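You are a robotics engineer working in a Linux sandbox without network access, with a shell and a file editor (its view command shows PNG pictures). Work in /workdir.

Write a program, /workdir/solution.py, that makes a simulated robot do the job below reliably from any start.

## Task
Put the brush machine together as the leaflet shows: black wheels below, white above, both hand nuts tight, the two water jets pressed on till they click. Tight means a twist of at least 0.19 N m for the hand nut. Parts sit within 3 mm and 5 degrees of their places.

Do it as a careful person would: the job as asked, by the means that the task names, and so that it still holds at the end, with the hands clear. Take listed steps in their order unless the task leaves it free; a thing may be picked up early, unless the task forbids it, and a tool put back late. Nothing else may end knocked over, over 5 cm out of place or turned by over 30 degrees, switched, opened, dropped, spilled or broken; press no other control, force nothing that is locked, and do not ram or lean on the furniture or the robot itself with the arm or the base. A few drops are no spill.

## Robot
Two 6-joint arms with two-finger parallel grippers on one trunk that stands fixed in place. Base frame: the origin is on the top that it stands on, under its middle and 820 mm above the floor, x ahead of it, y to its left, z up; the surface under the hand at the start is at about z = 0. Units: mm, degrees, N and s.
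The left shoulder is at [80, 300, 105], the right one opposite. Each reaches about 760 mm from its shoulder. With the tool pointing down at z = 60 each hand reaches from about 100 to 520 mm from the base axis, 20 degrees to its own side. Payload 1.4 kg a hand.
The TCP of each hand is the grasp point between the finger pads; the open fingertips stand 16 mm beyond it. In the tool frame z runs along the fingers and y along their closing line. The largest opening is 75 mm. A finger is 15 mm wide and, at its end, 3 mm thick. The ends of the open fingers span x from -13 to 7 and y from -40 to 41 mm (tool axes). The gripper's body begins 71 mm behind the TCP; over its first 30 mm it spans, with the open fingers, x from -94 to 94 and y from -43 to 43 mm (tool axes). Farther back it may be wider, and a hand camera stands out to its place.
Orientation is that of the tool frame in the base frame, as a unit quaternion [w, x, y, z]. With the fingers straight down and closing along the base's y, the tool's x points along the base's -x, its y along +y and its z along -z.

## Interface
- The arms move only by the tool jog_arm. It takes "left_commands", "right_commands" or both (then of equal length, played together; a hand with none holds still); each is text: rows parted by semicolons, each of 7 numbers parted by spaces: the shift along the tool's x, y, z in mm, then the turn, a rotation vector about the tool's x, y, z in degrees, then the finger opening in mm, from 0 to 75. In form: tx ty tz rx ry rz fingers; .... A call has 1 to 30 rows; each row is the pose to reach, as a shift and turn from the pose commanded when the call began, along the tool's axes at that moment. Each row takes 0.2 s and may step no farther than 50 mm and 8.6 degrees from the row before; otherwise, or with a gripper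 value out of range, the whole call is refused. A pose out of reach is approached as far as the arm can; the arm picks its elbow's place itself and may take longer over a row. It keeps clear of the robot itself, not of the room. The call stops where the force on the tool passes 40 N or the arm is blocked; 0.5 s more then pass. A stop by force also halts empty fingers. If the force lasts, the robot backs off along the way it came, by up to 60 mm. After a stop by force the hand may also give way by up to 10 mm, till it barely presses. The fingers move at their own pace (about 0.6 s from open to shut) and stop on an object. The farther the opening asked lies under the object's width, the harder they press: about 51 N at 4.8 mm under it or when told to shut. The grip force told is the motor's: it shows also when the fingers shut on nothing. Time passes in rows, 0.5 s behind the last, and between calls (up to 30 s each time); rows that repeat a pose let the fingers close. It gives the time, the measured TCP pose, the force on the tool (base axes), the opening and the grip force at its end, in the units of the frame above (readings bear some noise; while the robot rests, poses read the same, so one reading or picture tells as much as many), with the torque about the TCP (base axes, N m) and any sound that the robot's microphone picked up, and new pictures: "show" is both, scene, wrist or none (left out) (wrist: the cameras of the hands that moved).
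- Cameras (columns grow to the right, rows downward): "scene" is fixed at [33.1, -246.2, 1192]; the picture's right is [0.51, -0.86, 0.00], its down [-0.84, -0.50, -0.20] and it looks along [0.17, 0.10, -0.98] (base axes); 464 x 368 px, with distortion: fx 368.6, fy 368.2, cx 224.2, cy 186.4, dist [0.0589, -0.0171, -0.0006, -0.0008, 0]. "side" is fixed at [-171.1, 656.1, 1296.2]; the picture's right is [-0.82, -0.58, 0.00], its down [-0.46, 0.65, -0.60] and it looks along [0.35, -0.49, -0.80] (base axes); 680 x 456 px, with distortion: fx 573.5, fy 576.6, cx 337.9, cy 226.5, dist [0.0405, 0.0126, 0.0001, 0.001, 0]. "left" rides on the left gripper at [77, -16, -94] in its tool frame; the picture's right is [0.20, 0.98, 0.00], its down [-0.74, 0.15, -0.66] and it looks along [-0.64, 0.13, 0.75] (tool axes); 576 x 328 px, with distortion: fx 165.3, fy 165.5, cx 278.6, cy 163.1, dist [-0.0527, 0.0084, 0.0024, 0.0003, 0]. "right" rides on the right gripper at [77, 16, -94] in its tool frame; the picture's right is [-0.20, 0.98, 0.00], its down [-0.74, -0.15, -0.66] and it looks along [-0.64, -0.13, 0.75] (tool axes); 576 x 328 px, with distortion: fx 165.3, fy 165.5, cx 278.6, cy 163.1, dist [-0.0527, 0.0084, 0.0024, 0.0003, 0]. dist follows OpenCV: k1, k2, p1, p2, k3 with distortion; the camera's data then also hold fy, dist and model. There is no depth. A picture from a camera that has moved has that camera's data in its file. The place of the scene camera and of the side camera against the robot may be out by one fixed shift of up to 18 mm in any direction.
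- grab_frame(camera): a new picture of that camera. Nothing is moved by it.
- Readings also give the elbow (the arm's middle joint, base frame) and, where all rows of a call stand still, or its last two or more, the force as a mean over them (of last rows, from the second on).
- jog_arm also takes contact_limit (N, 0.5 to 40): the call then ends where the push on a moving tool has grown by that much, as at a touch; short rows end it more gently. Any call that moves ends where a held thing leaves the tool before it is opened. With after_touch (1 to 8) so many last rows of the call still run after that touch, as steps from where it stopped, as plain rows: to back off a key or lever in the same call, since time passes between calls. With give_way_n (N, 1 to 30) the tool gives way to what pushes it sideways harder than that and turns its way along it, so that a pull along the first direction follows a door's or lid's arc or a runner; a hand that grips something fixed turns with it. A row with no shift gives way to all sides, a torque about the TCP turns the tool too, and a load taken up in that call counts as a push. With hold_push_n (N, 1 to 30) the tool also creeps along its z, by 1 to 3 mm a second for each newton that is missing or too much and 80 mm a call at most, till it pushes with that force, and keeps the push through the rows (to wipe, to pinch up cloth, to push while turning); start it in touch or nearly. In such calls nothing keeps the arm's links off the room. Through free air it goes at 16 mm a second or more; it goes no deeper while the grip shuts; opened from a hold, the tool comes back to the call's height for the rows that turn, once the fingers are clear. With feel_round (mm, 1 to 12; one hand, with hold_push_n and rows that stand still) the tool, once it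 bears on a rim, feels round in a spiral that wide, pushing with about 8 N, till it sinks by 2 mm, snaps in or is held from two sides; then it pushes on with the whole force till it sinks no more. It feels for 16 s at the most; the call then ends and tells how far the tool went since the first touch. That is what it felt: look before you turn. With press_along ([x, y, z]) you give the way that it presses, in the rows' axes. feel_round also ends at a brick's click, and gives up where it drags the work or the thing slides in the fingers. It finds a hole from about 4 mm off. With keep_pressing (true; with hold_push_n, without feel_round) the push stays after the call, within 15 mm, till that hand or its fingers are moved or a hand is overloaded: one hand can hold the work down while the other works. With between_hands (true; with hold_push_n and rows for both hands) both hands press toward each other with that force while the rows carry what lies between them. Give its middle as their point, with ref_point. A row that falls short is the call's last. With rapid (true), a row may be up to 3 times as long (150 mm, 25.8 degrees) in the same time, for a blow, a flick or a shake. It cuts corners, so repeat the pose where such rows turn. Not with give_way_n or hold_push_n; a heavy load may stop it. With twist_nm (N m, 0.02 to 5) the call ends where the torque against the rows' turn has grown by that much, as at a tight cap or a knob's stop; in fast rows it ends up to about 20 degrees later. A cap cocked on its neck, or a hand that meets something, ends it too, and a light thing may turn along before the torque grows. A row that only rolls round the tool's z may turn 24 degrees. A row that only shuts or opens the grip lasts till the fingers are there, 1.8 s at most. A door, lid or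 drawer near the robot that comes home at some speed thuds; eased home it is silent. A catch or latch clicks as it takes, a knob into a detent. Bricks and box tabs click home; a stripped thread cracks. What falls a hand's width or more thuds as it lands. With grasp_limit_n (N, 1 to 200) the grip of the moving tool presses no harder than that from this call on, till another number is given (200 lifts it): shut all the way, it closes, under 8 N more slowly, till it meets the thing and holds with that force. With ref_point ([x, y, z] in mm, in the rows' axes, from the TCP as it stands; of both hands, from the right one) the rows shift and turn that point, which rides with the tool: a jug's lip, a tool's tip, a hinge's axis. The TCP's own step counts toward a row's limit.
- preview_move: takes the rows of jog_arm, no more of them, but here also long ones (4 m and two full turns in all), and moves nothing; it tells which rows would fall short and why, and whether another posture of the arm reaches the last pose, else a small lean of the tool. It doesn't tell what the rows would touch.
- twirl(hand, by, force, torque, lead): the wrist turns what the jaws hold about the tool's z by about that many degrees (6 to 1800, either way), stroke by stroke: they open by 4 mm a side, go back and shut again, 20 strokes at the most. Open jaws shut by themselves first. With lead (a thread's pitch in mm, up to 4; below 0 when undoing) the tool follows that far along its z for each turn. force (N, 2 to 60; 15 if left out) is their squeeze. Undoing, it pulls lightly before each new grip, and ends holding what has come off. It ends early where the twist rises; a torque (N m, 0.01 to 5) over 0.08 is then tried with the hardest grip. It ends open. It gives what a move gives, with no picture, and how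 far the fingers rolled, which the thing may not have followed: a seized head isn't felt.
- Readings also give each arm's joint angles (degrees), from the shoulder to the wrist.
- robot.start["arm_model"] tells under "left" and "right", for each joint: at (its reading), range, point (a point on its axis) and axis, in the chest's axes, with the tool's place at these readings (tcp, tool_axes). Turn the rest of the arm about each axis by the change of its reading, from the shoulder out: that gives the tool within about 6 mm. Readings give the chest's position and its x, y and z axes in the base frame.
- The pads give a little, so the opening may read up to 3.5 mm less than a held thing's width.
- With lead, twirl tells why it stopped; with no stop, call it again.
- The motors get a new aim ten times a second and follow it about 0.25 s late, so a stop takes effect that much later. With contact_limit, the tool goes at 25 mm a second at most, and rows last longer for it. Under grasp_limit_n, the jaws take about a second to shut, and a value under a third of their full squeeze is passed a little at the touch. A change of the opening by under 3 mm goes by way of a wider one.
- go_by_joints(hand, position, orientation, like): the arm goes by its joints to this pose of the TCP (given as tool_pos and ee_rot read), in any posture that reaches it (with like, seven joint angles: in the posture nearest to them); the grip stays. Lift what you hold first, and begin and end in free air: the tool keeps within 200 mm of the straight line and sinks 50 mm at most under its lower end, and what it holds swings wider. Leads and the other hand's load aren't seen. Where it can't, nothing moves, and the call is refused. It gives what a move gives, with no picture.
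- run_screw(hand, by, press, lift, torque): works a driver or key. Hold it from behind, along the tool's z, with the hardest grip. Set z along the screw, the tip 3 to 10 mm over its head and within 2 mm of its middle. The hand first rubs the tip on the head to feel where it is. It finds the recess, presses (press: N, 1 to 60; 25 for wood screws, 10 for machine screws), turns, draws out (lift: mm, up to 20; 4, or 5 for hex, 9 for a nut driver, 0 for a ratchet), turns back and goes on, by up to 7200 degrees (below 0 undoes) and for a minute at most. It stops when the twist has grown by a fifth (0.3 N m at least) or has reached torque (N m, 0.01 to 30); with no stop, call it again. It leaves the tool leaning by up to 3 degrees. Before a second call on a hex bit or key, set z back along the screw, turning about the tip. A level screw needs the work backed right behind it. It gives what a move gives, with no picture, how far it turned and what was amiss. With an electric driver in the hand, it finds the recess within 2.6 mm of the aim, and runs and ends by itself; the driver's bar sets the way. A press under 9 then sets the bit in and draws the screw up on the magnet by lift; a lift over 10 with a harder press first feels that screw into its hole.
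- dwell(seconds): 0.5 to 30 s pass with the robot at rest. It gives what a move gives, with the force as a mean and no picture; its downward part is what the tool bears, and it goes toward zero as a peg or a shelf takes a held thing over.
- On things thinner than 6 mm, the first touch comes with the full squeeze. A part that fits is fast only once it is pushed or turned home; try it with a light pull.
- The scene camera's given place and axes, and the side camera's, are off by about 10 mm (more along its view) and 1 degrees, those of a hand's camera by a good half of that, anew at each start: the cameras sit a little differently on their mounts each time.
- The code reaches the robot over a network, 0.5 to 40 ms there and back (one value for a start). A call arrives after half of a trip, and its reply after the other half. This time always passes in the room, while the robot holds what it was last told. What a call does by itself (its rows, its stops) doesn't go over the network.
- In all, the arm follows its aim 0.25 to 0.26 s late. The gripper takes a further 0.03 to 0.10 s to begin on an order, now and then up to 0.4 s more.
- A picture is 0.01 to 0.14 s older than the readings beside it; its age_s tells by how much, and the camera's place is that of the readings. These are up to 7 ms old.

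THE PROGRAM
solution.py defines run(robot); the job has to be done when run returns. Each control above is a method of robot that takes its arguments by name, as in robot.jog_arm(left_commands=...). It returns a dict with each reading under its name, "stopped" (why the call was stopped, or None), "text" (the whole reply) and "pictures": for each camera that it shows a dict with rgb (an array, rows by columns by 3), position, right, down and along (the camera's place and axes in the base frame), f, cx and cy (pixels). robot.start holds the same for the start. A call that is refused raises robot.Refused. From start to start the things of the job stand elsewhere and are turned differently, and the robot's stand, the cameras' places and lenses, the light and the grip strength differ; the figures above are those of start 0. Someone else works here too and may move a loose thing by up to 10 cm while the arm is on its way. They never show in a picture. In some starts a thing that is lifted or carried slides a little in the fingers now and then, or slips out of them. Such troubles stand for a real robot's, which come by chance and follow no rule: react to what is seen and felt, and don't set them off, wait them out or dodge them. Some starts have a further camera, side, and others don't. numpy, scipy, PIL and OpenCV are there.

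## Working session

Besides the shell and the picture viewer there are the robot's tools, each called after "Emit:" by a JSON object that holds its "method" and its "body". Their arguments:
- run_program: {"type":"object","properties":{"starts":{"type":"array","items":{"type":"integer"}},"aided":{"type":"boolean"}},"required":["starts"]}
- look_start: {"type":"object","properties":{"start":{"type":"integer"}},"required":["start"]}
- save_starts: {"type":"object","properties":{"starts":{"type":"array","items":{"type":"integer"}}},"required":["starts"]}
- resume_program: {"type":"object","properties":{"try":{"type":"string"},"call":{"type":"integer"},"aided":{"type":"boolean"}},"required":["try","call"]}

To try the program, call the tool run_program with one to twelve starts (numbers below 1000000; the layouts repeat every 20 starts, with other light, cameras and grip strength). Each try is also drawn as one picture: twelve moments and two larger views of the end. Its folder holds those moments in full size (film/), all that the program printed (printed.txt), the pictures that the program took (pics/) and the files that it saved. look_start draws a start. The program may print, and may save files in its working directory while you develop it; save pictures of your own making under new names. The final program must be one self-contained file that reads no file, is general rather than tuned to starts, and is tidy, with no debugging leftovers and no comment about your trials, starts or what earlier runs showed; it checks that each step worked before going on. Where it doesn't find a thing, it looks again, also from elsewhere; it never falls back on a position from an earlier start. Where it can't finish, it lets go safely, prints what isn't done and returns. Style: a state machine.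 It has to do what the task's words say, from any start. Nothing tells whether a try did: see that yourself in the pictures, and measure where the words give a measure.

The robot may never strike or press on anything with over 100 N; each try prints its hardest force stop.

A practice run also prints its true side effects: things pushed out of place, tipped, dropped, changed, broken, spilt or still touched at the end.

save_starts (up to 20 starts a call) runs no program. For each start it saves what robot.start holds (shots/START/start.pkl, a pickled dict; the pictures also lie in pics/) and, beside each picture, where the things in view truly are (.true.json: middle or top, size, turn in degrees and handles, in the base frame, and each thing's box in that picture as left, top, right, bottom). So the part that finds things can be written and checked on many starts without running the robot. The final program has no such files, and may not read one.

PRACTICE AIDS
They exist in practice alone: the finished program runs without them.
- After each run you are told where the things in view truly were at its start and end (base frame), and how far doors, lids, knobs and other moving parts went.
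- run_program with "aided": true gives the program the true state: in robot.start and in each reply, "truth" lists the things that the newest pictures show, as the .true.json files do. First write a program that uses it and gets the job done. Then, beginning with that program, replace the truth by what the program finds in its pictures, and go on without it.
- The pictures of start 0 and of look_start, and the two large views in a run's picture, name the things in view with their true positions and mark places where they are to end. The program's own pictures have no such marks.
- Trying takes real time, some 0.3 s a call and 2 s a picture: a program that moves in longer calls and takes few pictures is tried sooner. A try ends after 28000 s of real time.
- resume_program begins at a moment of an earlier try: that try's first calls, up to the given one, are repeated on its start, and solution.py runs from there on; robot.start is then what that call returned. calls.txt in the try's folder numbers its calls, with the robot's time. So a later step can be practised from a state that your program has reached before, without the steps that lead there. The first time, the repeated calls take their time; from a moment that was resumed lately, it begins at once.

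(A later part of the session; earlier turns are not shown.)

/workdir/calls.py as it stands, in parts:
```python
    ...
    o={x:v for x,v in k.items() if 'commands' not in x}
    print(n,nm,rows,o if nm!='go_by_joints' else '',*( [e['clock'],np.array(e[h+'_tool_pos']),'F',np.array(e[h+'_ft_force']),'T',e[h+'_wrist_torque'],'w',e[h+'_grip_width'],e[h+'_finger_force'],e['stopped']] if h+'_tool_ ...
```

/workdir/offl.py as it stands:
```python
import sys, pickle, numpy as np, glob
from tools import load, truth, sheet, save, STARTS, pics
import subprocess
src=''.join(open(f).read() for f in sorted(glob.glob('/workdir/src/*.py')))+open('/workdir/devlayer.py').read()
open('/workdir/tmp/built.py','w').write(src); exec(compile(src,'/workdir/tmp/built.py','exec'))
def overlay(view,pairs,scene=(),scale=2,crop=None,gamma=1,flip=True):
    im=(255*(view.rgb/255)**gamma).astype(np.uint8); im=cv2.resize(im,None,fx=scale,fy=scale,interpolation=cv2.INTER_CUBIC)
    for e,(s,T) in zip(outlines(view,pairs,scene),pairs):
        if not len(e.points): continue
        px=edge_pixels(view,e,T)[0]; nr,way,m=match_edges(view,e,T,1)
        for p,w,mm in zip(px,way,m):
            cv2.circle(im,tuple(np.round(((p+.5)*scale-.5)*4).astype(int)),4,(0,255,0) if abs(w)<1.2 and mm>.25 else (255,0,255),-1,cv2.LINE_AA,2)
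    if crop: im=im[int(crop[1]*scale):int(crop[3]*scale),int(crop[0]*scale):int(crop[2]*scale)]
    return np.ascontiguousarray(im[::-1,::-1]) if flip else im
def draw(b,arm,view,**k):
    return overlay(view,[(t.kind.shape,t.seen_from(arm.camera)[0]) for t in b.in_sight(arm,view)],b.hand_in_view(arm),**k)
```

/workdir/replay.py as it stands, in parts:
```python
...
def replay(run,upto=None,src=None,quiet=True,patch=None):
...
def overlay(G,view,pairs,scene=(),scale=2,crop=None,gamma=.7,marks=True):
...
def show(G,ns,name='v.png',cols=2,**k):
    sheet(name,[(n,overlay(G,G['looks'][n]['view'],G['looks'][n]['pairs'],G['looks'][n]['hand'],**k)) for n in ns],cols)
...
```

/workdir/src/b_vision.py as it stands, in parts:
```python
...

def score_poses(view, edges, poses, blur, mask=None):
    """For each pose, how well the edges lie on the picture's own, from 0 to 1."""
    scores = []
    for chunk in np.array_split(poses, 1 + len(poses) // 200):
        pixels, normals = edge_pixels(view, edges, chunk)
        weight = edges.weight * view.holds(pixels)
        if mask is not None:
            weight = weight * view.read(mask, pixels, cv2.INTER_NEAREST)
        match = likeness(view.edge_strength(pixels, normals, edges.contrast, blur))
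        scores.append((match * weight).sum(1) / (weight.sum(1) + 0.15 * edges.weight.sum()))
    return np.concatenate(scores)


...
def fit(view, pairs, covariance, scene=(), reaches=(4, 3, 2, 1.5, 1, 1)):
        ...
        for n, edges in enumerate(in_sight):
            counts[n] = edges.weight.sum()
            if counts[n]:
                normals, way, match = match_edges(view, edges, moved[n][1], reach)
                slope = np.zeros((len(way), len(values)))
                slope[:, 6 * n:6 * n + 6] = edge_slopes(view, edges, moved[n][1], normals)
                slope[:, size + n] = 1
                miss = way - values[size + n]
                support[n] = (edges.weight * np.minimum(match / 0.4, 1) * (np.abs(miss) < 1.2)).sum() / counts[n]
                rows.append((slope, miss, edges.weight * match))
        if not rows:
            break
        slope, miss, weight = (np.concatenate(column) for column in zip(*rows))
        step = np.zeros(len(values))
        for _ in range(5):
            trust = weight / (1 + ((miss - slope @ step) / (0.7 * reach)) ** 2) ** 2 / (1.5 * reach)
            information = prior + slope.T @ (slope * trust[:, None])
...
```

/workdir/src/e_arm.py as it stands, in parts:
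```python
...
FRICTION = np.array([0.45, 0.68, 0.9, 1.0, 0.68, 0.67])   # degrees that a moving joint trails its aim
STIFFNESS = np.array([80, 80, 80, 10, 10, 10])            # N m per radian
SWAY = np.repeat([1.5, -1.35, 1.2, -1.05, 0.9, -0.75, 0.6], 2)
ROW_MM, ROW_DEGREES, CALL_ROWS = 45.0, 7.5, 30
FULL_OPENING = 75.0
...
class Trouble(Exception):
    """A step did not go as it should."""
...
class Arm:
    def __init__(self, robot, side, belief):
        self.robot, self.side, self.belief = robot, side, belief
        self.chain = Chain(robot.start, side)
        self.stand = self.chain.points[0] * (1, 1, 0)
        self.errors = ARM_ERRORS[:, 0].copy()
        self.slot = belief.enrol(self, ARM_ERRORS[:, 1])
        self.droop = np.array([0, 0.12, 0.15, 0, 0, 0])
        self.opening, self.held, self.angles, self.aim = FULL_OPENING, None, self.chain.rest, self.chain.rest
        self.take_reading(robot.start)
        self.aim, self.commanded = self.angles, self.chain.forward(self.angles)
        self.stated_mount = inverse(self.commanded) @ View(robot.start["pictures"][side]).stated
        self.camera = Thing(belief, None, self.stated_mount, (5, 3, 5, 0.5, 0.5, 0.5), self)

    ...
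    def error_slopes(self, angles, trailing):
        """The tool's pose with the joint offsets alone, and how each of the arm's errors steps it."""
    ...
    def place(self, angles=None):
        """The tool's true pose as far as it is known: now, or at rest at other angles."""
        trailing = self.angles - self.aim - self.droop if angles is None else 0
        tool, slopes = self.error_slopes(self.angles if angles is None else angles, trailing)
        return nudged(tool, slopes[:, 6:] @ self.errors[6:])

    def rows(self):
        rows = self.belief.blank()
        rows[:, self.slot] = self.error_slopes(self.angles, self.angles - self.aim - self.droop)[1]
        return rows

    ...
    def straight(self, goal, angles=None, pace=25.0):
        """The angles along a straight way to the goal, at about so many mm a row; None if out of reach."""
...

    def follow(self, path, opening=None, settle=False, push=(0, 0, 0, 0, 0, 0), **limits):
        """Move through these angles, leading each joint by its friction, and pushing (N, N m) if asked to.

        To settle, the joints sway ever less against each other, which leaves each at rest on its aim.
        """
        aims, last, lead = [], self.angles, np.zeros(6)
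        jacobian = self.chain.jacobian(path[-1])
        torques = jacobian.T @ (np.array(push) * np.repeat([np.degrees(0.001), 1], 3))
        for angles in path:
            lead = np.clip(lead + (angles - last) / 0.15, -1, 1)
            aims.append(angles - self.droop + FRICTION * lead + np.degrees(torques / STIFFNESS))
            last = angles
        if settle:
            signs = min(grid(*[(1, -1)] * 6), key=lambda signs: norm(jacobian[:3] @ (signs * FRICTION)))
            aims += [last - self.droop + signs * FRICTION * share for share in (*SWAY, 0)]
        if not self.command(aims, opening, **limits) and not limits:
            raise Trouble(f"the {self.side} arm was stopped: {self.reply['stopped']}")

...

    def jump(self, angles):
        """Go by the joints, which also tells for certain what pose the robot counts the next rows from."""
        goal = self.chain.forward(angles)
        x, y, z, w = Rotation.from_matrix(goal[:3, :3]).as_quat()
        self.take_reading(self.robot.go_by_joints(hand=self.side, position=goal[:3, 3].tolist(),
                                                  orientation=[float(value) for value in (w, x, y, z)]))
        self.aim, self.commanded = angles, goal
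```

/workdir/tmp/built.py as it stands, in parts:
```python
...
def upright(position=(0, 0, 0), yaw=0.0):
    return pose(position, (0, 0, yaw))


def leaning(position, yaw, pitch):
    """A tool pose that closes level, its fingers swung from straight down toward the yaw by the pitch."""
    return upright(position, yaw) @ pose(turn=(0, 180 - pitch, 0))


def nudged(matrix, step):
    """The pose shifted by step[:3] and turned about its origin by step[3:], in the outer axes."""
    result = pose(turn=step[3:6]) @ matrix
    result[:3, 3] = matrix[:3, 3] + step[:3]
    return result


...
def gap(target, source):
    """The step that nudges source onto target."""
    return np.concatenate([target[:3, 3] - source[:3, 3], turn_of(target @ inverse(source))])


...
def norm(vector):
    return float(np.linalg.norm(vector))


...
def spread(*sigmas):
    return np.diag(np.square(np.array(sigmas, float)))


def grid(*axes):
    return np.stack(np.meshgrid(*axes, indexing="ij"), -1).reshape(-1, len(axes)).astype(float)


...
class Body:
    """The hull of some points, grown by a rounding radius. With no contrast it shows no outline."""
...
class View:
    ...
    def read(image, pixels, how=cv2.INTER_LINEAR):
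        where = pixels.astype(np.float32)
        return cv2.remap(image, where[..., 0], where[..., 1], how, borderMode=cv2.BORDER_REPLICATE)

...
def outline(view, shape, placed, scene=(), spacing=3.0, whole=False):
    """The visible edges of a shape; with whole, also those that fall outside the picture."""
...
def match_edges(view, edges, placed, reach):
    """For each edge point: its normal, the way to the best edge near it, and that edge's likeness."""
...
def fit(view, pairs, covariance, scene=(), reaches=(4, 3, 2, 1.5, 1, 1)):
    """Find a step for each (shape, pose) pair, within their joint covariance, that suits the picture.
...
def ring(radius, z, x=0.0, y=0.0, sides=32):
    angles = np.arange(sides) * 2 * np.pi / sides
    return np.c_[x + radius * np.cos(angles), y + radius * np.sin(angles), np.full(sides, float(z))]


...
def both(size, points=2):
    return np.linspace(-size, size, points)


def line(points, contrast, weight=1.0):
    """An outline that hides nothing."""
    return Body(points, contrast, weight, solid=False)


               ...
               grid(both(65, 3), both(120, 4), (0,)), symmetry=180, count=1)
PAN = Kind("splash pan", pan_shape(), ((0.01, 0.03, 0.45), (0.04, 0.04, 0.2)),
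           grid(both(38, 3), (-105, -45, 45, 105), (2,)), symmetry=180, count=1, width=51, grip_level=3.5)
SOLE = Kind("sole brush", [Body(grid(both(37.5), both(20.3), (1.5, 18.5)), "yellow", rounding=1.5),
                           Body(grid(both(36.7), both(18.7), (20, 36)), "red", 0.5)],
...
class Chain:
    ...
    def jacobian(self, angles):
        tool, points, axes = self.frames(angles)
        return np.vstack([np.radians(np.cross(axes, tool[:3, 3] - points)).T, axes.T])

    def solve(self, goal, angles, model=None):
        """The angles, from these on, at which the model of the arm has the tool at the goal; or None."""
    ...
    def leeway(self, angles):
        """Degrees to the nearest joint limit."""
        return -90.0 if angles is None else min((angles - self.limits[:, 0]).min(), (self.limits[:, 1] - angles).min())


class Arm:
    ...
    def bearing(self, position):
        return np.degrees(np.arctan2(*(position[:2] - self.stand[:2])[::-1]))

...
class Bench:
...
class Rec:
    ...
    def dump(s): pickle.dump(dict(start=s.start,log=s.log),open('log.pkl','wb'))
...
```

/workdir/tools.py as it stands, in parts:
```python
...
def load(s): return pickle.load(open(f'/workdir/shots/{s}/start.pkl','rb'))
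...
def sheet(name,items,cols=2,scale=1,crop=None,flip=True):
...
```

```bash
cd /workdir && python3 replay.py 006_start4 48,51,53,58 "scale=1.5" && cat > g1.py <<'EOF'
exec(open('offl.py').read())
class R: start=load(1)
b=Bench(R); a=b.right
print(a.chain.limits.T)
def best(T):
    out=(-90,None)
    br=a.bearing(T[:3,3])
    for j6 in (-100,0,100):
      for j5 in (60,120):
        q=a.chain.solve(T,np.array([br,25,85,50,j5,j6]))
        if a.chain.leeway(q)>out[0]: out=(a.chain.leeway(q),q)
    return out
for up in (0,1):
  for pitch in (20,30,40,50):
    for s in (0,50,90,110):
        def tool(G):
            return G@(leaning((0,-s,100),-90,pitch) if not up else leaning((0,-s,100),90,-pitch))
        r=[best(tool(G)) for G in (upright((519,-466,12)),upright((519,-466,60)),upright((428,-166,142),180),upright((428,-166,82),180))]
        print('up' if up else 'dn',pitch,s,[round(x[0]) for x in r],r[0][1],r[2][1])
EOF
python3 g1.py
```

```text
[[-148.  -88.    2.  -88.    2. -118.]
 [ 173.  118.  175.   88.  178.  118.]]
dn 20 0 [-90, -90, -90, -2] None None
dn 20 50 [-90, -90, -90, -3] None None
dn 20 90 [-90, -90, -90, -5] None None
dn 20 110 [-90, -90, -90, -9] None None
dn 30 0 [2, -90, -21, 2] [-14.8  50.5  35.1  86.  118.9  73.1] [ 13.6  36.4  26.9 109.   60.9 -74.4]
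dn 30 50 [-90, -90, -90, 5] None None
dn 30 90 [-90, -90, -90, 6] None None
dn 30 110 [-90, -90, -90, 5] None None
dn 40 0 [10, -90, -13, 6] [-11.4  45.7  46.4  78.5 129.1  75.2] [  9.4  29.7  41.3 101.2  50.6 -77.8]
dn 40 50 [12, -90, -8, 11] [-17.3  48.4  41.9  75.8 127.9  67.9] [ 16.7  30.9  39.7  95.8  52.  -68.6]
dn 40 90 [12, -90, -6, 15] [-21.7  53.   33.7  76.1 126.7  62.5] [ 22.3  34.3  34.4  93.7  53.5 -61.9]
dn 40 110 [10, -90, -6, 16] [-23.8  57.2  25.6  78.4 126.   60. ] [ 24.9  37.2  29.5  93.9  54.3 -58.8]
dn 50 0 [15, 0, -9, 8] [ -8.3  43.1  54.4  72.8 139.3  77.2] [  5.4  26.1  50.7  96.7  40.3 -81.6]
dn 50 50 [22, 7, 1, 17] [-14.3  43.5  54.1  66.  137.9  68.4] [ 13.   24.9  53.1  87.   41.7 -70.3]
dn 50 90 [26, 9, 7, 24] [-18.9  45.4  51.3  62.2 136.5  62. ] [ 18.7  25.7  52.5  80.8  43.5 -62.2]
dn 50 110 [27, 8, 10, 26] [-21.1  46.9  48.9  61.  135.6  59.1] [ 21.5  26.7  51.4  78.4  44.5 -58.5]
up 20 0 [6, -16, -14, 3] [ -8.4  46.3  48.4  82.2 109.8 -98.9] [  5.6  28.2  47.3 102.5  70.1  95.9]
up 20 50 [6, -90, -13, 5] [ -14.4   49.1   43.4   82.3  109.3 -105.3] [ 13.1  29.8  44.8 100.7  70.5 104. ]
up 20 90 [3, -90, -13, 6] [ -19.    53.8   34.9   84.6  108.9 -110.1] [ 18.9  33.1  39.5 100.7  71.1 110. ]
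up 20 110 [0, -90, -14, 5] [ -21.2   57.9   27.    87.6  108.6 -112.4] [ 21.6  35.7  35.1 101.5  71.5 112.9]
up 30 0 [12, -2, -9, 7] [ -5.6  44.5  55.9  76.4 119.8 -96.4] [ 2.  25.2 56.6 97.  60.  92.3]
up 30 50 [14, 0, -4, 11] [ -11.7   45.5   54.3   73.6  119.3 -103.4] [  9.7  25.   57.   92.4  60.5 101.2]
up 30 90 [9, 0, -2, 10] [ -16.4   47.7   50.5   72.6  118.7 -108.7] [ 15.6  26.3  55.2  89.7  61.2 107.9]
up 30 110 [7, -3, -1, 7] [ -18.6   49.4   47.6   72.6  118.3 -111.3] [ 18.5  27.5  53.5  88.6  61.7 111.1]
up 40 0 [17, 5, -5, 10] [ -3.2  44.2  61.7  71.5 129.9 -94.1] [-1.  23.7 64.3 92.8 50.  88.7]
up 40 50 [16, 10, 2, 17] [  -9.3   43.9   62.3   66.   129.4 -102.1] [ 6.7 22.1 66.6 85.6 50.3 98.8]
up 40 90 [10, 10, 7, 12] [ -14.1   44.9   60.8   62.8  128.6 -108.2] [ 12.8  22.2  66.7  80.5  51.2 106.5]
up 40 110 [7, 7, 8, 8] [ -16.4   45.8   59.3   61.5  128.1 -111.1] [ 15.7  22.7  66.2  78.3  51.8 110.2]
up 50 0 [21, 10, -2, 12] [ -1.3  45.1  66.1  67.3 140.  -92. ] [-3.4 23.4 70.8 89.8 40.1 84.8]
up 50 50 [16, 16, 9, 21] [  -7.5   43.6   68.8   58.8  139.4 -101.6] [ 4.4 20.5 74.9 79.4 40.2 96.8]
up 50 90 [9, 9, 12, 12] [ -12.3   43.7   69.    53.1  138.5 -108.8] [ 10.5  19.6  76.5  71.7  41.1 106.1]
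up 50 110 [6, 6, 8, 8] [ -14.7   44.1   68.4   50.6  137.8 -112.2] [ 13.5  19.5  76.8  68.2  41.9 110.5]
```

View /workdir/tmp/v.png

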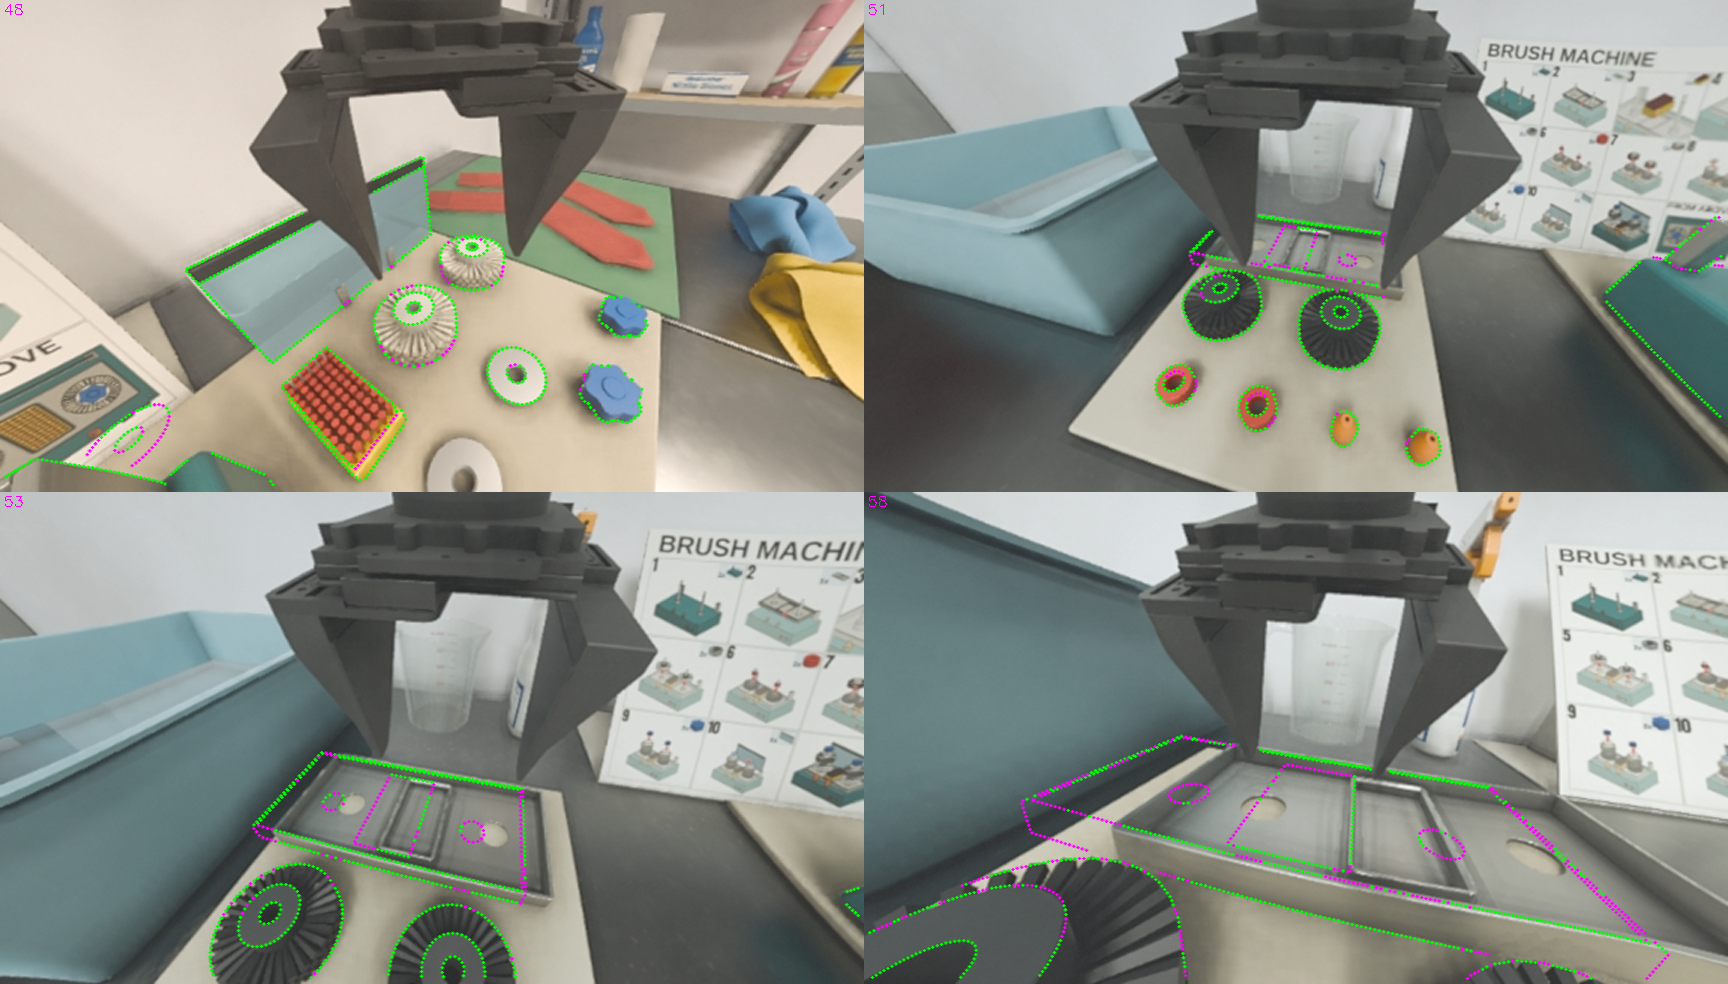

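```bash
cd /workdir && cat > fr1.py <<'EOF'
from replay import *
import pickle
out={}
for run in ('006_start1','006_start4','006_start14'):
    rec=[]
    def patch(G):
        old=G['Arm'].command
        def command(a,aims,*x,**k):
            q0=a.angles.copy(); a0=a.aim.copy(); r=old(a,aims,*x,**k)
            rec.append(dict(n=len(G['REC'].log),side=a.side,q0=q0,a0=a0,aims=np.array(aims),q1=a.angles.copy(),held=a.held.kind.name if a.held else None,droop=a.droop.copy(),F=a.reply[a.side+'_ft_force'])); return r
        G['Arm'].command=command
    replay(run,patch=patch); out[run]=rec
pickle.dump(out,open('tmp/fr1.pkl','wb'))
EOF
python3 fr1.py; cat > fr2.py <<'EOF'
import pickle,numpy as np
np.set_printoptions(precision=2,suppress=True,linewidth=200,formatter={'float':'{:5.2f}'.format})
out=pickle.load(open('tmp/fr1.pkl','rb'))
for run in ('006_start1','006_start14'):
  for side in ('right','left'):
    print(run,side)
    for r in out[run]:
        if r['side']!=side or r['n']>107: continue
        A=np.vstack([r['a0'],r['aims']]); sway=len(A)>15 and np.allclose(A[-2],A[-3])
        if np.allclose(A[0],A[-1]) and len(A)<4: continue
        print(r['n'],'S' if sway else ' ',(r['held'] or '')[:4].ljust(4),'lag',A[-1]-r['q1'],'last step',A[-1]-A[-2] if not sway else '')
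EOF
python3 fr2.py | head -90
```

```text
006_start1 right
1        lag [-0.63 -0.60 -0.84  1.04 -1.83 -1.28] last step [-2.06 -1.56 -1.79  1.45 -3.51 -1.96]
2        lag [ 0.70 -1.06 -1.09 -1.68  0.60  1.80] last step [ 3.63 -0.22 -0.52 -3.02  1.72  3.99]
4        lag [ 0.21  1.00 -1.73 -1.96 -0.77  0.91] last step [ 0.78  1.61 -1.56 -4.15 -0.04  1.69]
13        lag [-0.10 -1.00  1.12  1.28  1.07 -0.87] last step [-0.95 -1.06  2.33  2.66  1.04 -1.81]
28        lag [ 0.65  0.96 -1.39  0.90  0.82  0.76] last step [ 0.00  0.00  0.00  0.00  0.00  0.00]
30        lag [ 0.58 -0.63  0.73 -0.96  0.94 -0.55] last step [ 0.00  0.00  0.00  0.00  0.00  0.00]
32        lag [ 0.18  1.04 -1.39  0.89 -0.66 -0.73] last step [ 0.00  0.00  0.00  0.00  0.00  0.00]
34        lag [-0.38 -0.91  0.67  0.58 -0.76 -0.77] last step [-0.00 -0.02  0.06 -0.33 -0.00 -0.00]
36        lag [-0.10 -0.65  0.64 -0.83 -0.57  0.95] last step [ 0.00  0.00  0.00  0.00  0.00  0.00]
42        lag [-0.57  0.91  0.68  0.65  0.49  0.61] last step [ 0.00  0.00  0.00  0.00  0.00  0.00]
44        lag [ 0.45  0.72 -0.72  0.55 -0.71 -0.84] last step [ 0.00  0.00  0.00  0.00  0.00  0.00]
46        lag [ 0.39 -1.15  0.47 -0.50  0.81  1.01] last step [ 0.00  0.00  0.00  0.00  0.00  0.00]
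48        lag [-0.30 -1.03  1.03 -0.99 -0.62 -0.51] last step [ 0.00  0.00  0.00  0.00  0.00  0.00]
54        lag [ 0.47 -0.83  0.59  0.49  0.61  0.49] last step [ 0.00  0.00  0.00  0.00  0.00  0.00]
71        lag [ 0.37 -1.42  1.16 -2.10  0.79  0.72] last step [ 0.02 -0.30  2.88 -2.58  0.06  0.02]
72 S      lag [-0.10  0.13 -0.29 -0.01 -0.20 -0.12] last step 
74 S      lag [-0.12  0.52 -0.29 -0.08 -0.26 -0.06] last step 
75 S      lag [ 0.03  0.60  0.12 -0.23 -0.02  0.04] last step 
76 S      lag [-0.07  0.87  0.02  0.20 -0.00 -0.16] last step 
79   spla lag [-0.17 -1.84 -2.20  0.55 -0.51 -0.12] last step [-0.05 -0.58 -1.09  1.67 -0.11 -0.06]
81   spla lag [-0.21 -1.50  0.33 -1.75  1.31  1.06] last step [ 0.00  0.00  0.00  0.00  0.00  0.00]
82 S spla lag [-0.04 -0.98 -0.52 -1.13  0.30 -0.10] last step 
83 S spla lag [-0.10 -0.58 -0.75 -1.19  0.36  0.19] last step 
84 S spla lag [ 0.04 -0.61 -0.73 -1.06  0.40  0.16] last step 
86 S spla lag [-0.09 -0.55 -0.63 -1.13  0.31 -0.14] last step 
88   spla lag [-0.37 -1.55  0.36 -2.10 -0.35 -0.21] last step [-0.11 -0.22  1.04 -0.77 -0.14 -0.03]
89   spla lag [ 0.18  0.17  0.49 -2.72  0.60 -0.14] last step [ 0.01  0.13  1.00 -1.14  0.01  0.01]
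91        lag [-0.32 -1.35 -0.90  0.99 -0.07 -0.10] last step [-0.17 -0.11 -1.55  1.63 -0.13 -0.01]
92        lag [ 0.66 -0.71  0.89  1.58  1.35  1.14] last step [ 1.90 -3.19  1.51  2.14  0.97  1.67]
94        lag [-0.38  0.91  1.07 -1.76 -0.41 -0.50] last step [ 0.00  0.09  2.87 -2.34  0.01 -0.00]
95 S      lag [-0.08 -0.11 -0.26 -0.13  0.13  0.16] last step 
96 S      lag [-0.12 -0.09 -0.17 -0.22 -0.10 -0.12] last step 
98 S      lag [-0.12  0.02 -0.18 -0.19 -0.20  0.01] last step 
99 S      lag [-0.13  0.01 -0.15  0.08 -0.18  0.03] last step 
100 S      lag [-0.07  0.02 -0.06 -0.11 -0.09 -0.16] last step 
103   sole lag [-0.13 -1.55 -1.03  0.76 -0.10 -0.03] last step [ 0.01 -0.41 -1.27  1.67  0.03  0.03]
105   sole lag [ 0.32 -1.10  0.83 -1.36 -0.10  0.55] last step [ 0.00 -0.27  2.97 -2.03 -0.13  0.01]
106 S sole lag [ 0.01  1.23  1.02 -1.22  0.38  0.17] last step 
107 S sole lag [-0.07  2.38  1.39 -1.31  0.30  0.04] last step 
006_start1 left
14        lag [-0.06 -1.11  1.21 -1.39  0.33  0.15] last step [ 0.07 -3.59  1.60 -2.03  0.22  0.08]
15        lag [-0.91 -1.06  1.01 -1.07 -2.54 -2.04] last step [-5.46 -2.20  0.32 -0.71 -4.06 -4.06]
17        lag [ 0.22  1.29 -1.83 -1.99 -1.06  0.78] last step [ 0.75  1.59 -1.51 -4.16 -0.09  1.71]
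26        lag [-0.22 -1.09  1.01  1.21  1.31 -0.77] last step [-0.92 -1.07  2.34  2.61  0.97 -1.83]
37        lag [ 0.31  1.28  0.66 -0.91  0.74  0.63] last step [ 0.00  0.00  0.00  0.00  0.00  0.00]
39        lag [ 0.40  0.53  1.20 -1.05  0.89  0.80] last step [ 0.00  0.00  0.00  0.00  0.00  0.00]
41        lag [-0.24 -0.89 -1.00  0.52 -0.92 -0.68] last step [ 0.00  0.00  0.00  0.00  0.00  0.00]
49        lag [ 0.81 -0.65  0.77  0.41  0.95  1.09] last step [ 0.00  0.00  0.00  0.00  0.00  0.00]
51        lag [-0.21  0.62 -0.86  0.64  0.78 -0.48] last step [ 0.00  0.00  0.00  0.00  0.00  0.00]
53        lag [-0.63 -0.88  1.05 -1.11 -1.25 -0.85] last step [ 0.00  0.00  0.00  0.00  0.00  0.00]
55        lag [ 0.35  0.82  1.24 -1.43  0.56  0.76] last step [ 0.00  0.00  0.00  0.00  0.00  0.00]
56 S      lag [ 0.02  0.14  0.18 -0.40  0.01  0.06] last step 
58 S      lag [ 0.10  0.24 -0.19 -0.11  0.23  0.10] last step 
61   spla lag [-0.14 -2.21 -1.88  0.27 -0.15  0.22] last step [-0.07 -0.48 -1.19  1.67 -0.08  0.01]
63   spla lag [ 0.20  0.42  0.29 -2.57 -0.90  0.42] last step [ 0.04  0.26  2.45 -2.72  0.09  0.22]
64 S spla lag [ 0.12 -0.31 -0.82 -0.80 -0.57 -0.01] last step 
65 S spla lag [ 0.01 -0.64 -0.46 -1.01 -0.76  0.03] last step 
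66   spla lag [-0.04  0.43  0.62 -2.17 -1.40  0.10] last step [-0.02  0.30  0.60 -1.01 -0.07  0.07]
68        lag [-0.24 -0.78 -1.28  1.53 -0.85 -0.48] last step [-0.06 -0.60 -1.56  2.18 -0.08 -0.05]
69        lag [-0.82 -0.97 -1.19  0.99  0.36  0.26] last step [ 0.00  0.00  0.00  0.00  0.00  0.00]
006_start14 right
1        lag [ 0.03 -0.82  1.10 -1.33  0.34 -0.01] last step [ 0.05 -3.55  1.55 -2.02  0.16  0.06]
2        lag [-0.48 -0.69  0.83 -1.04 -2.10 -1.89] last step [-5.40 -2.24  0.57 -0.91 -4.00 -4.07]
4        lag [ 0.11  0.28 -0.75 -1.38 -0.86  0.80] last step [ 0.76  1.65 -1.59 -4.10 -0.08  1.70]
13        lag [-0.19 -1.19  1.42  1.19  1.02 -0.95] last step [-0.94 -1.15  2.41  2.60  1.04 -1.79]
28        lag [ 0.08  0.68 -1.32  1.61  0.10  0.33] last step [-0.09  2.21 -1.72  2.18 -0.25 -0.19]
30        lag [ 0.34 -0.96  1.22 -1.12  0.69  0.47] last step [ 0.00  0.00  0.00  0.00  0.00  0.00]
32        lag [ 0.32  0.68 -1.17  1.07 -0.53 -0.68] last step [ 0.00  0.00  0.00  0.00  0.00  0.00]
34        lag [-0.52 -0.22  0.30 -0.54 -1.03 -1.20] last step [-0.00 -0.10  0.32 -1.67 -0.00 -0.00]
36        lag [ 0.04  0.44  0.75 -0.83 -0.43  1.00] last step [ 0.00  0.00  0.00  0.00  0.00  0.00]
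43        lag [-0.38  0.87  0.51  0.68  0.65  0.75] last step [ 0.00  0.00  0.00  0.00  0.00  0.00]
45        lag [ 0.23  0.84 -1.22  0.73 -0.46 -0.70] last step [ 0.00  0.00  0.00  0.00  0.00  0.00]
47        lag [ 0.35 -1.13  0.57 -0.51  0.80  0.83] last step [ 0.00  0.00  0.00  0.00  0.00  0.00]
49        lag [-0.09 -0.44  0.47 -0.83 -0.73 -0.64] last step [ 0.00  0.00  0.00  0.00  0.00  0.00]
55        lag [ 0.54  0.77 -1.45  1.12  0.11  0.00] last step [ 0.00  0.00  0.00  0.00  0.00  0.00]
006_start14 left
14        lag [ 0.07 -0.93  1.10 -1.34  0.32  0.17] last step [ 0.07 -3.60  1.62 -2.03  0.21  0.07]
15        lag [-0.40 -0.79  0.65 -0.90 -2.04 -1.56] last step [-5.42 -2.19  0.30 -0.68 -4.05 -4.04]
17        lag [ 0.36  0.65 -0.80 -2.49 -0.50  1.15] last step [ 0.76  1.64 -1.57 -4.13 -0.07  1.72]
26        lag [-0.29 -0.95  1.07  0.81  0.58 -0.61] last step [-0.92 -1.13  2.43  2.60  1.02 -1.80]
37        lag [ 0.11  0.67  1.06 -1.00  0.29  0.23] last step [ 0.00  0.00  0.00  0.00  0.00  0.00]
39        lag [ 0.39 -0.44  0.77  0.72  0.99  0.70] last step [ 0.00  0.00  0.00  0.00  0.00  0.00]
42        lag [-0.36 -1.00 -0.78  0.74 -0.77 -0.43] last step [ 0.00  0.00  0.00  0.00  0.00  0.00]
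50        lag [ 0.15 -0.86  0.66  0.81  0.79  0.39] last step [ 0.00  0.00  0.00  0.00  0.00  0.00]
52        lag [-0.28  1.09 -1.41  0.82 -0.83 -0.49] last step [ 0.00  0.00  0.00  0.00  0.00  0.00]
54        lag [-0.40 -0.55  0.50 -0.67 -1.02 -0.62] last step [ 0.00  0.00  0.00  0.00  0.00  0.00]
56        lag [ 0.51  1.17  0.41 -0.90  0.95  0.64] last step [ 0.00  0.00  0.00  0.00  0.00  0.00]
57 S      lag [ 0.03  0.01  0.11 -0.13  0.06  0.12] last step 
59 S      lag [ 0.02  0.33 -0.04 -0.10  0.07  0.17] last step 
```

```bash
cd /workdir && cat > fr3.py <<'EOF'
from replay import *
np.set_printoptions(precision=2,suppress=True,linewidth=200)
rows=[]
def patch(G):
    old=G['Arm'].command
    def command(a,aims,*x,**k):
        r=old(a,aims,*x,**k); n=len(G['REC'].log)
        w=np.r_[np.array(a.reply[a.side+'_ft_force'])*np.degrees(.001),a.reply[a.side+'_wrist_torque']]
        if a.side=='right' and (n>105 or n in(84,86,99,100)): rows.append((n,a.aim-a.angles,-a.chain.jacobian(a.angles).T@w,a.reply[a.side+'_ft_force'],a.angles))
        return r
    G['Arm'].command=command
replay('006_start1',patch=patch)
for n,l,t,F,q in rows: print(n,'lag',l,'tau',t,F)
print(q)
EOF
python3 fr3.py
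```

```text
84 lag [ 0.  -0.6 -0.7 -1.1  0.4  0.2] tau [ 0.1 -0.6 -0.3  0.1 -0.   0. ] [1.2, 0.2, -1.2]
86 lag [-0.1 -0.6 -0.6 -1.1  0.3 -0.1] tau [-0.1 -0.9 -1.  -0.4  0.2 -0. ] [-0.7, 0.0, -3.2]
99 lag [-0.1  0.  -0.2  0.1 -0.2  0. ] tau [ 0.2 -0.3 -0.9 -0.5 -0.1 -0. ] [-2.2, -0.1, -0.6]
100 lag [-0.1  0.  -0.1 -0.1 -0.1 -0.2] tau [ 0.1 -0.2 -0.4 -0.2 -0.  -0. ] [-0.7, -0.1, -0.5]
106 lag [ 0.   1.2  1.  -1.2  0.4  0.2] tau [ 0.1  1.6  1.5 -0.  -0.1  0.1] [0.0, -0.3, 6.1]
107 lag [-0.1  2.4  1.4 -1.3  0.3  0. ] tau [-0.2  2.5  1.4 -0.6  0.   0. ] [-4.1, -1.1, 7.9]
108 lag [-0.   2.7  1.9 -1.   0.4  0.2] tau [ 0.2  3.8  2.5 -0.4 -0.2  0.1] [-3.7, -2.3, 11.6]
110 lag [-0.   3.1  2.3 -0.7  0.2  0.2] tau [ 0.4  4.4  3.1 -0.3 -0.3  0.1] [-3.7, -2.9, 13.4]
111 lag [-0.   3.5  2.7 -0.3  0.1  0.2] tau [-0.   5.   3.9 -0.1 -0.2  0.1] [-3.4, -1.5, 15.7]
112 lag [0.  3.9 3.1 0.  0.  0.3] tau [-0.4  5.8  4.6  0.1 -0.  -0.1] [-4.2, -0.3, 17.9]
114 lag [-0.1  4.5  3.3  0.7 -0.2  0.3] tau [-0.3  6.1  4.8  0.1 -0.2 -0. ] [-4.6, -0.9, 18.6]
115 lag [-0.1  4.4  3.5  1.2 -0.5  0.3] tau [ 0.1  5.9  4.3 -0.3 -0.3  0. ] [-5.1, -2.4, 18.2]
116 lag [-0.1  4.7  3.7  1.8 -0.6  0.3] tau [-0.2  6.6  5.4  0.2 -0.1 -0.1] [-4.1, -0.9, 20.7]
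118 lag [-0.1  4.9  3.7  2.5 -0.8  0.4] tau [-0.1  6.3  5.7  0.6 -0.3 -0.1] [-1.9, -0.3, 20.0]
119 lag [-0.2  5.   4.1  2.9 -1.2  0.3] tau [-0.3  6.5  5.9  0.8 -0.2 -0. ] [-2.1, -0.1, 20.4]
120 lag [-0.   4.9  4.5  3.3 -1.2  0.3] tau [-0.2  6.5  5.5  0.3 -0.3 -0. ] [-3.4, -0.8, 20.5]
122 lag [ 0.   7.   7.   1.1 -2.   1. ] tau [-0.4 10.8 10.2  1.2 -0.7  0.1] [-2.5, 0.5, 35.8]
123 lag [-0.1  6.3  4.6  3.8 -1.5  0.4] tau [-0.3  7.5  5.5 -0.2 -0.4  0.1] [-6.9, -2.2, 22.7]
124 lag [ 0.2  6.   4.4  3.7 -1.6  0.9] tau [ 0.6  7.7  5.8  0.  -0.7  0.1] [-5.3, -4.3, 23.2]
125 lag [ 0.3  6.   4.5  3.3 -1.3  1. ] tau [-0.   7.7  6.1  0.1 -0.5  0.1] [-5.5, -2.2, 23.7]
[ 27.9   1.  104.   53.3 103.7  18.4]
```

```bash
cd /workdir && cp -r src old/src_006 && python3 - <<'EOF'
import re
def sub(path,old,new,count=1):
    s=open(path).read(); assert old in s,(path,old[:60]); open(path,'w').write(s.replace(old,new,count))
def between(path,a,b,new):
    s=open(path).read(); i=s.index(a); j=s.index(b,i) if b else len(s); open(path,'w').write(s[:i]+new+s[j:])
A='src/e_arm.py'
sub(A,"SWAY = np.repeat([1.5, -1.35, 1.2, -1.05, 0.9, -0.75, 0.6], 2)\n","")
sub(A,"        self.droop = np.array([0, 0.12, 0.15, 0, 0, 0])\n","        self.lags = np.array([FRICTION, -FRICTION])\n")
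sub(A,"self.angles - self.aim - self.droop if angles is None else 0","self.angles - self.aim if angles is None else 0")
sub(A,"self.error_slopes(self.angles, self.angles - self.aim - self.droop)[1]","self.error_slopes(self.angles, self.angles - self.aim)[1]")
between(A,"    def follow(","    def jump(",'''    def follow(self, path, opening=None, push=(0, 0, 0, 0, 0, 0), free=True, **options):
        """Move through these angles, leading each joint by its friction, by the load and by a push (N, N m).

        A move that ends in free air also teaches how far each joint trails.
        """
        wrench = np.array(push, float) + (0, 0, self.held.kind.weight if self.held else 0, 0, 0, 0)
        wrench[:3] *= np.degrees(0.001)
        aims, last, lead = [], self.angles, np.zeros(6)
        for angles in path:
            step, last = angles - last, angles
            lead = np.clip(lead + step / 0.05, -1, 1)
            bend = np.degrees(self.chain.jacobian(angles).T @ wrench / STIFFNESS)
            aims.append(angles + bend + self.lags[0] * (1 + lead) / 2 + self.lags[1] * (1 - lead) / 2)
        aims += aims[-1:] * (1 if np.abs(step).max() < 1.5 else 2)
        if self.command(aims, opening, **options):
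            if free:
                self.lags += (last - self.angles) * np.array([lead == 1, lead == -1])
                self.lags = np.clip(self.lags, [0 * FRICTION, -2.2 * FRICTION], [2.2 * FRICTION, 0 * FRICTION])
        elif free:
            raise Trouble(f"the {self.side} arm was stopped: {self.reply['stopped']}")

    def move(self, goal, pace=25.0, **options):
        path = self.straight(goal, pace=pace)
        if path is None:
            raise Trouble(f"the {self.side} arm cannot reach")
        self.follow(path, **options)

    def settle(self, goal, within=1.0, tries=4):
        """Come to rest at the goal, in free air."""
        for _ in range(tries):
            miss = gap(goal, self.place())
            if norm(miss[:3]) < within and norm(miss[3:]) < within:
                break
            self.move(goal, pace=8)

    def fingers(self, opening):
        self.command([self.aim] * 2, opening)

''')
V='src/b_vision.py'
sub(V,'''def score_poses(''','''def agreement(edges, weight, hits):
    """The share of hits among the edges that fix the shape along its x, or along its y, whichever is less."""
    overall = ((hits * weight).sum(-1) / (weight.sum(-1) + 1e-9))[..., None]
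    facing = edges.outward[:, :2] ** 2
    return (((hits * weight) @ facing + 2 * overall) / (weight @ facing + 2)).min(-1)


def score_poses(''')
sub(V,"scores.append((match * weight).sum(1) / (weight.sum(1) + 0.15 * edges.weight.sum()))",
 "total = agreement(edges, weight, match) * weight.sum(1) + (match * weight).sum(1)\n        scores.append(total / (2 * weight.sum(1) + 0.3 * edges.weight.sum()))")
sub(V,"support[n] = (edges.weight * np.minimum(match / 0.4, 1) * (np.abs(miss) < 1.2)).sum() / counts[n]",
 "support[n] = agreement(edges, edges.weight, np.minimum(match / 0.4, 1) * (np.abs(miss) < 1.2))")
EOF
cat > dim1.py <<'EOF'
from replay import *
G=replay('006_start1',99)
print(sorted(G['looks']))
show(G,[57,73,78,87],scale=1.5)
import pickle
EOF
python3 dim1.py
```

```text
[29, 31, 33, 35, 38, 40, 43, 45, 47, 50, 52, 57, 60, 73, 78, 85, 87, 97]
```

View /workdir/tmp/v.png

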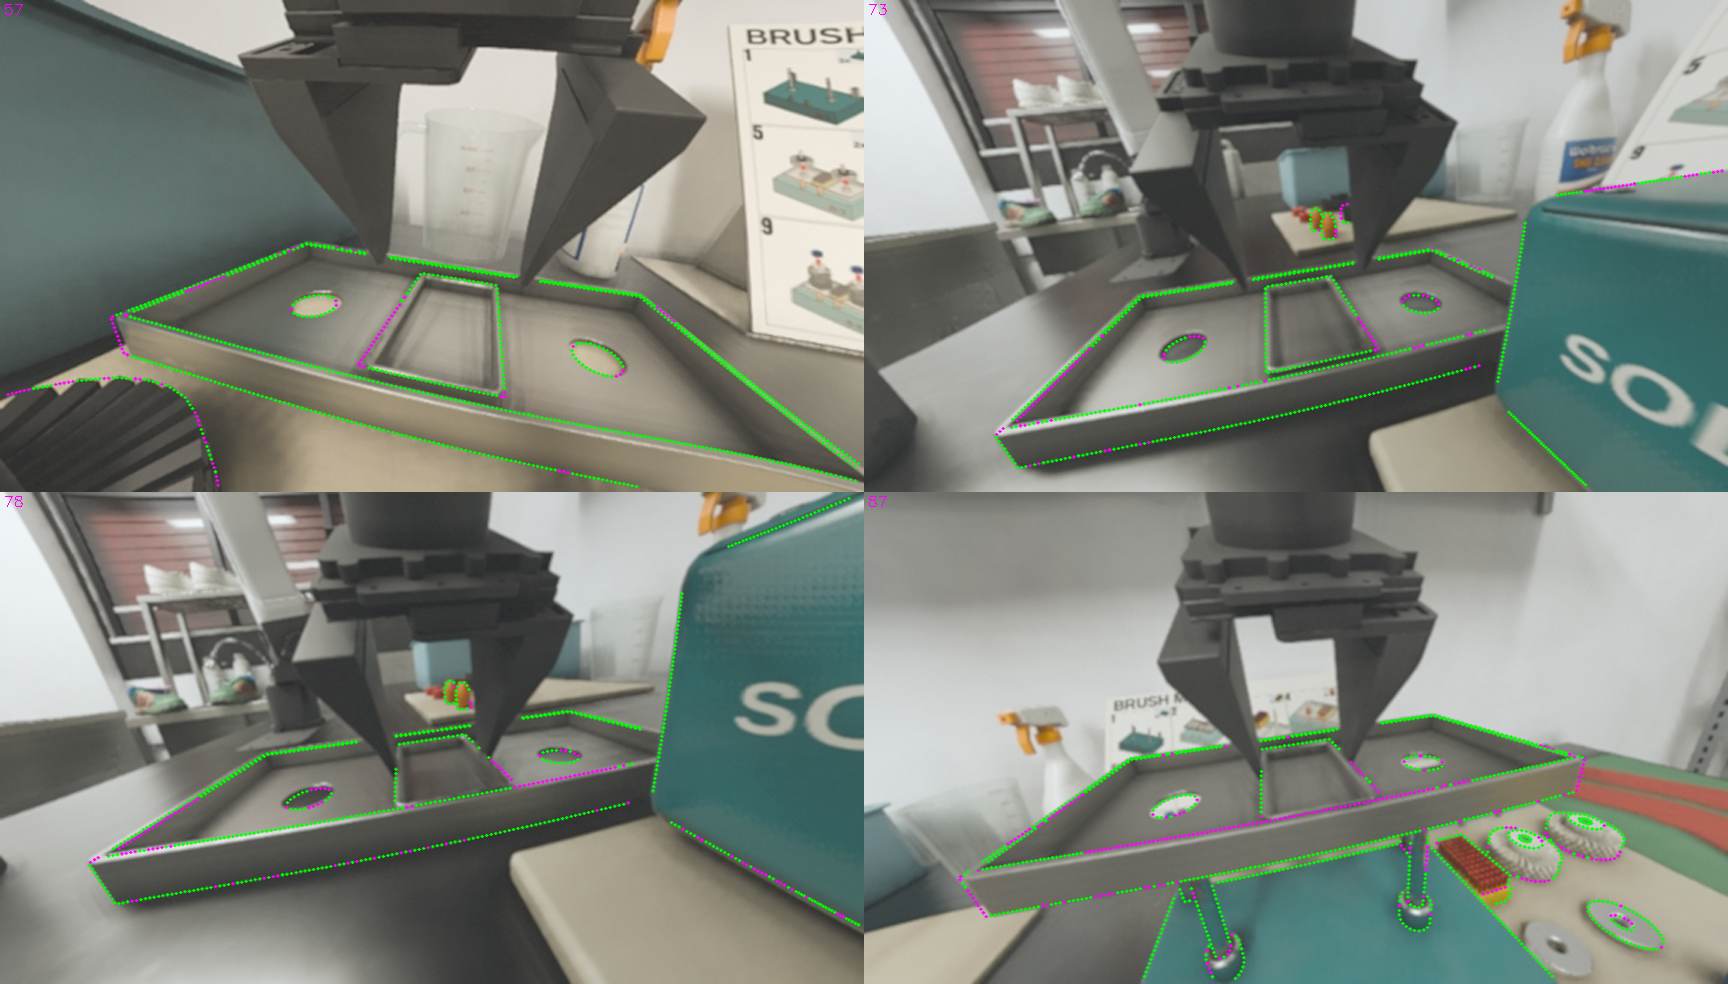

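```bash
cd /workdir && cat > dim2.py <<'EOF'
from replay import *
G=replay('006_start1',122); H=replay('006_start14',64)
data=[]
for g,ns in ((G,(52,57,60,73,78,85,109,117)),(H,(53,58,63))):
    for n in ns:
        L=g['looks'][n]; i=L['names'].index('splash pan')
        data.append((L['view'],L['pairs'][i][1],L['hand']+[p for k,p in enumerate(L['pairs']) if k!=i and L['names'][k]!='sole brush']))
globals().update({k:G[k] for k in 'line grid both Body ring fit nudged outline match_edges edge_pixels edge_slopes spread'.split()})
def shape(p):
    b=[line(grid(both(p[0]),both(p[1],13),(0,p[2])),'any'),line(grid(both(p[3]),both(p[4],13),(p[2],)),'dark',.7),line(grid(both(p[5]),both(p[6]),(p[7],)),'light',.7),Body(grid(both(54),both(121),(0,2)))]
    for s in (1,-1): b+=[line(ring(p[8],p[9],y=s*75),'any',1.5),Body(grid((s*52.7,s*54.7),both(121.4),(0,17))),Body(grid(both(54.7),(s*119.4,s*121.4),(0,17)))]
    return b
p=np.array([54.7,121.4,17,52.3,119,43.9,25.6,13,11.5,2.3])
def sc(p,Ts):
    s=shape(p); t=0
    for (v,_,scene),T in zip(data,Ts):
        e=outline(v,s,T,scene); nr,way,m=match_edges(v,e,T,1.5); t+=(m*np.exp(-.5*(way/.8)**2)*e.weight).sum()/e.weight.sum()
    return t/len(data)
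Ts=[d[1] for d in data]
for it in range(3):
    Ts=[nudged(T,fit(v,[(shape(p),T)],spread(1,1,1,.3,.3,.3),scene,(2,1,1)).steps) for (v,_,scene),T in zip(data,Ts)]
    for d in [np.eye(10)[k] for k in range(10)]+[np.array([0,0,0,0,0,.5,0,-1,0,0]),np.array([0,0,0,0,0,-.5,0,-1,0,0])]:
        c=[p+d*x for x in (0,-1,-.4,.4,1)]; p=c[int(np.argmax([sc(q,Ts) for q in c]))]
    print(p.round(1),sc(p,Ts))
sheet('v.png',[(k,overlay(G,data[k][0],[(shape(p),Ts[k])],data[k][2],scale=3,crop=(170,40,420,220))) for k in (1,3,6,9)],2)
EOF
time python3 dim2.py
```

```text
[ 53.7 121.   17.   52.3 119.   43.9  25.6  13.   11.1   1.3] 0.5452112719781793
[ 53.3 120.   17.   52.3 119.4  43.9  25.6  13.   11.1   1.3] 0.5735579447535021
[ 52.9 120.   17.   52.3 119.8  43.9  25.6  13.   11.1   1.3] 0.6279647586013367
real	0m44.629s
user	0m54.044s
sys	0m1.008s
```

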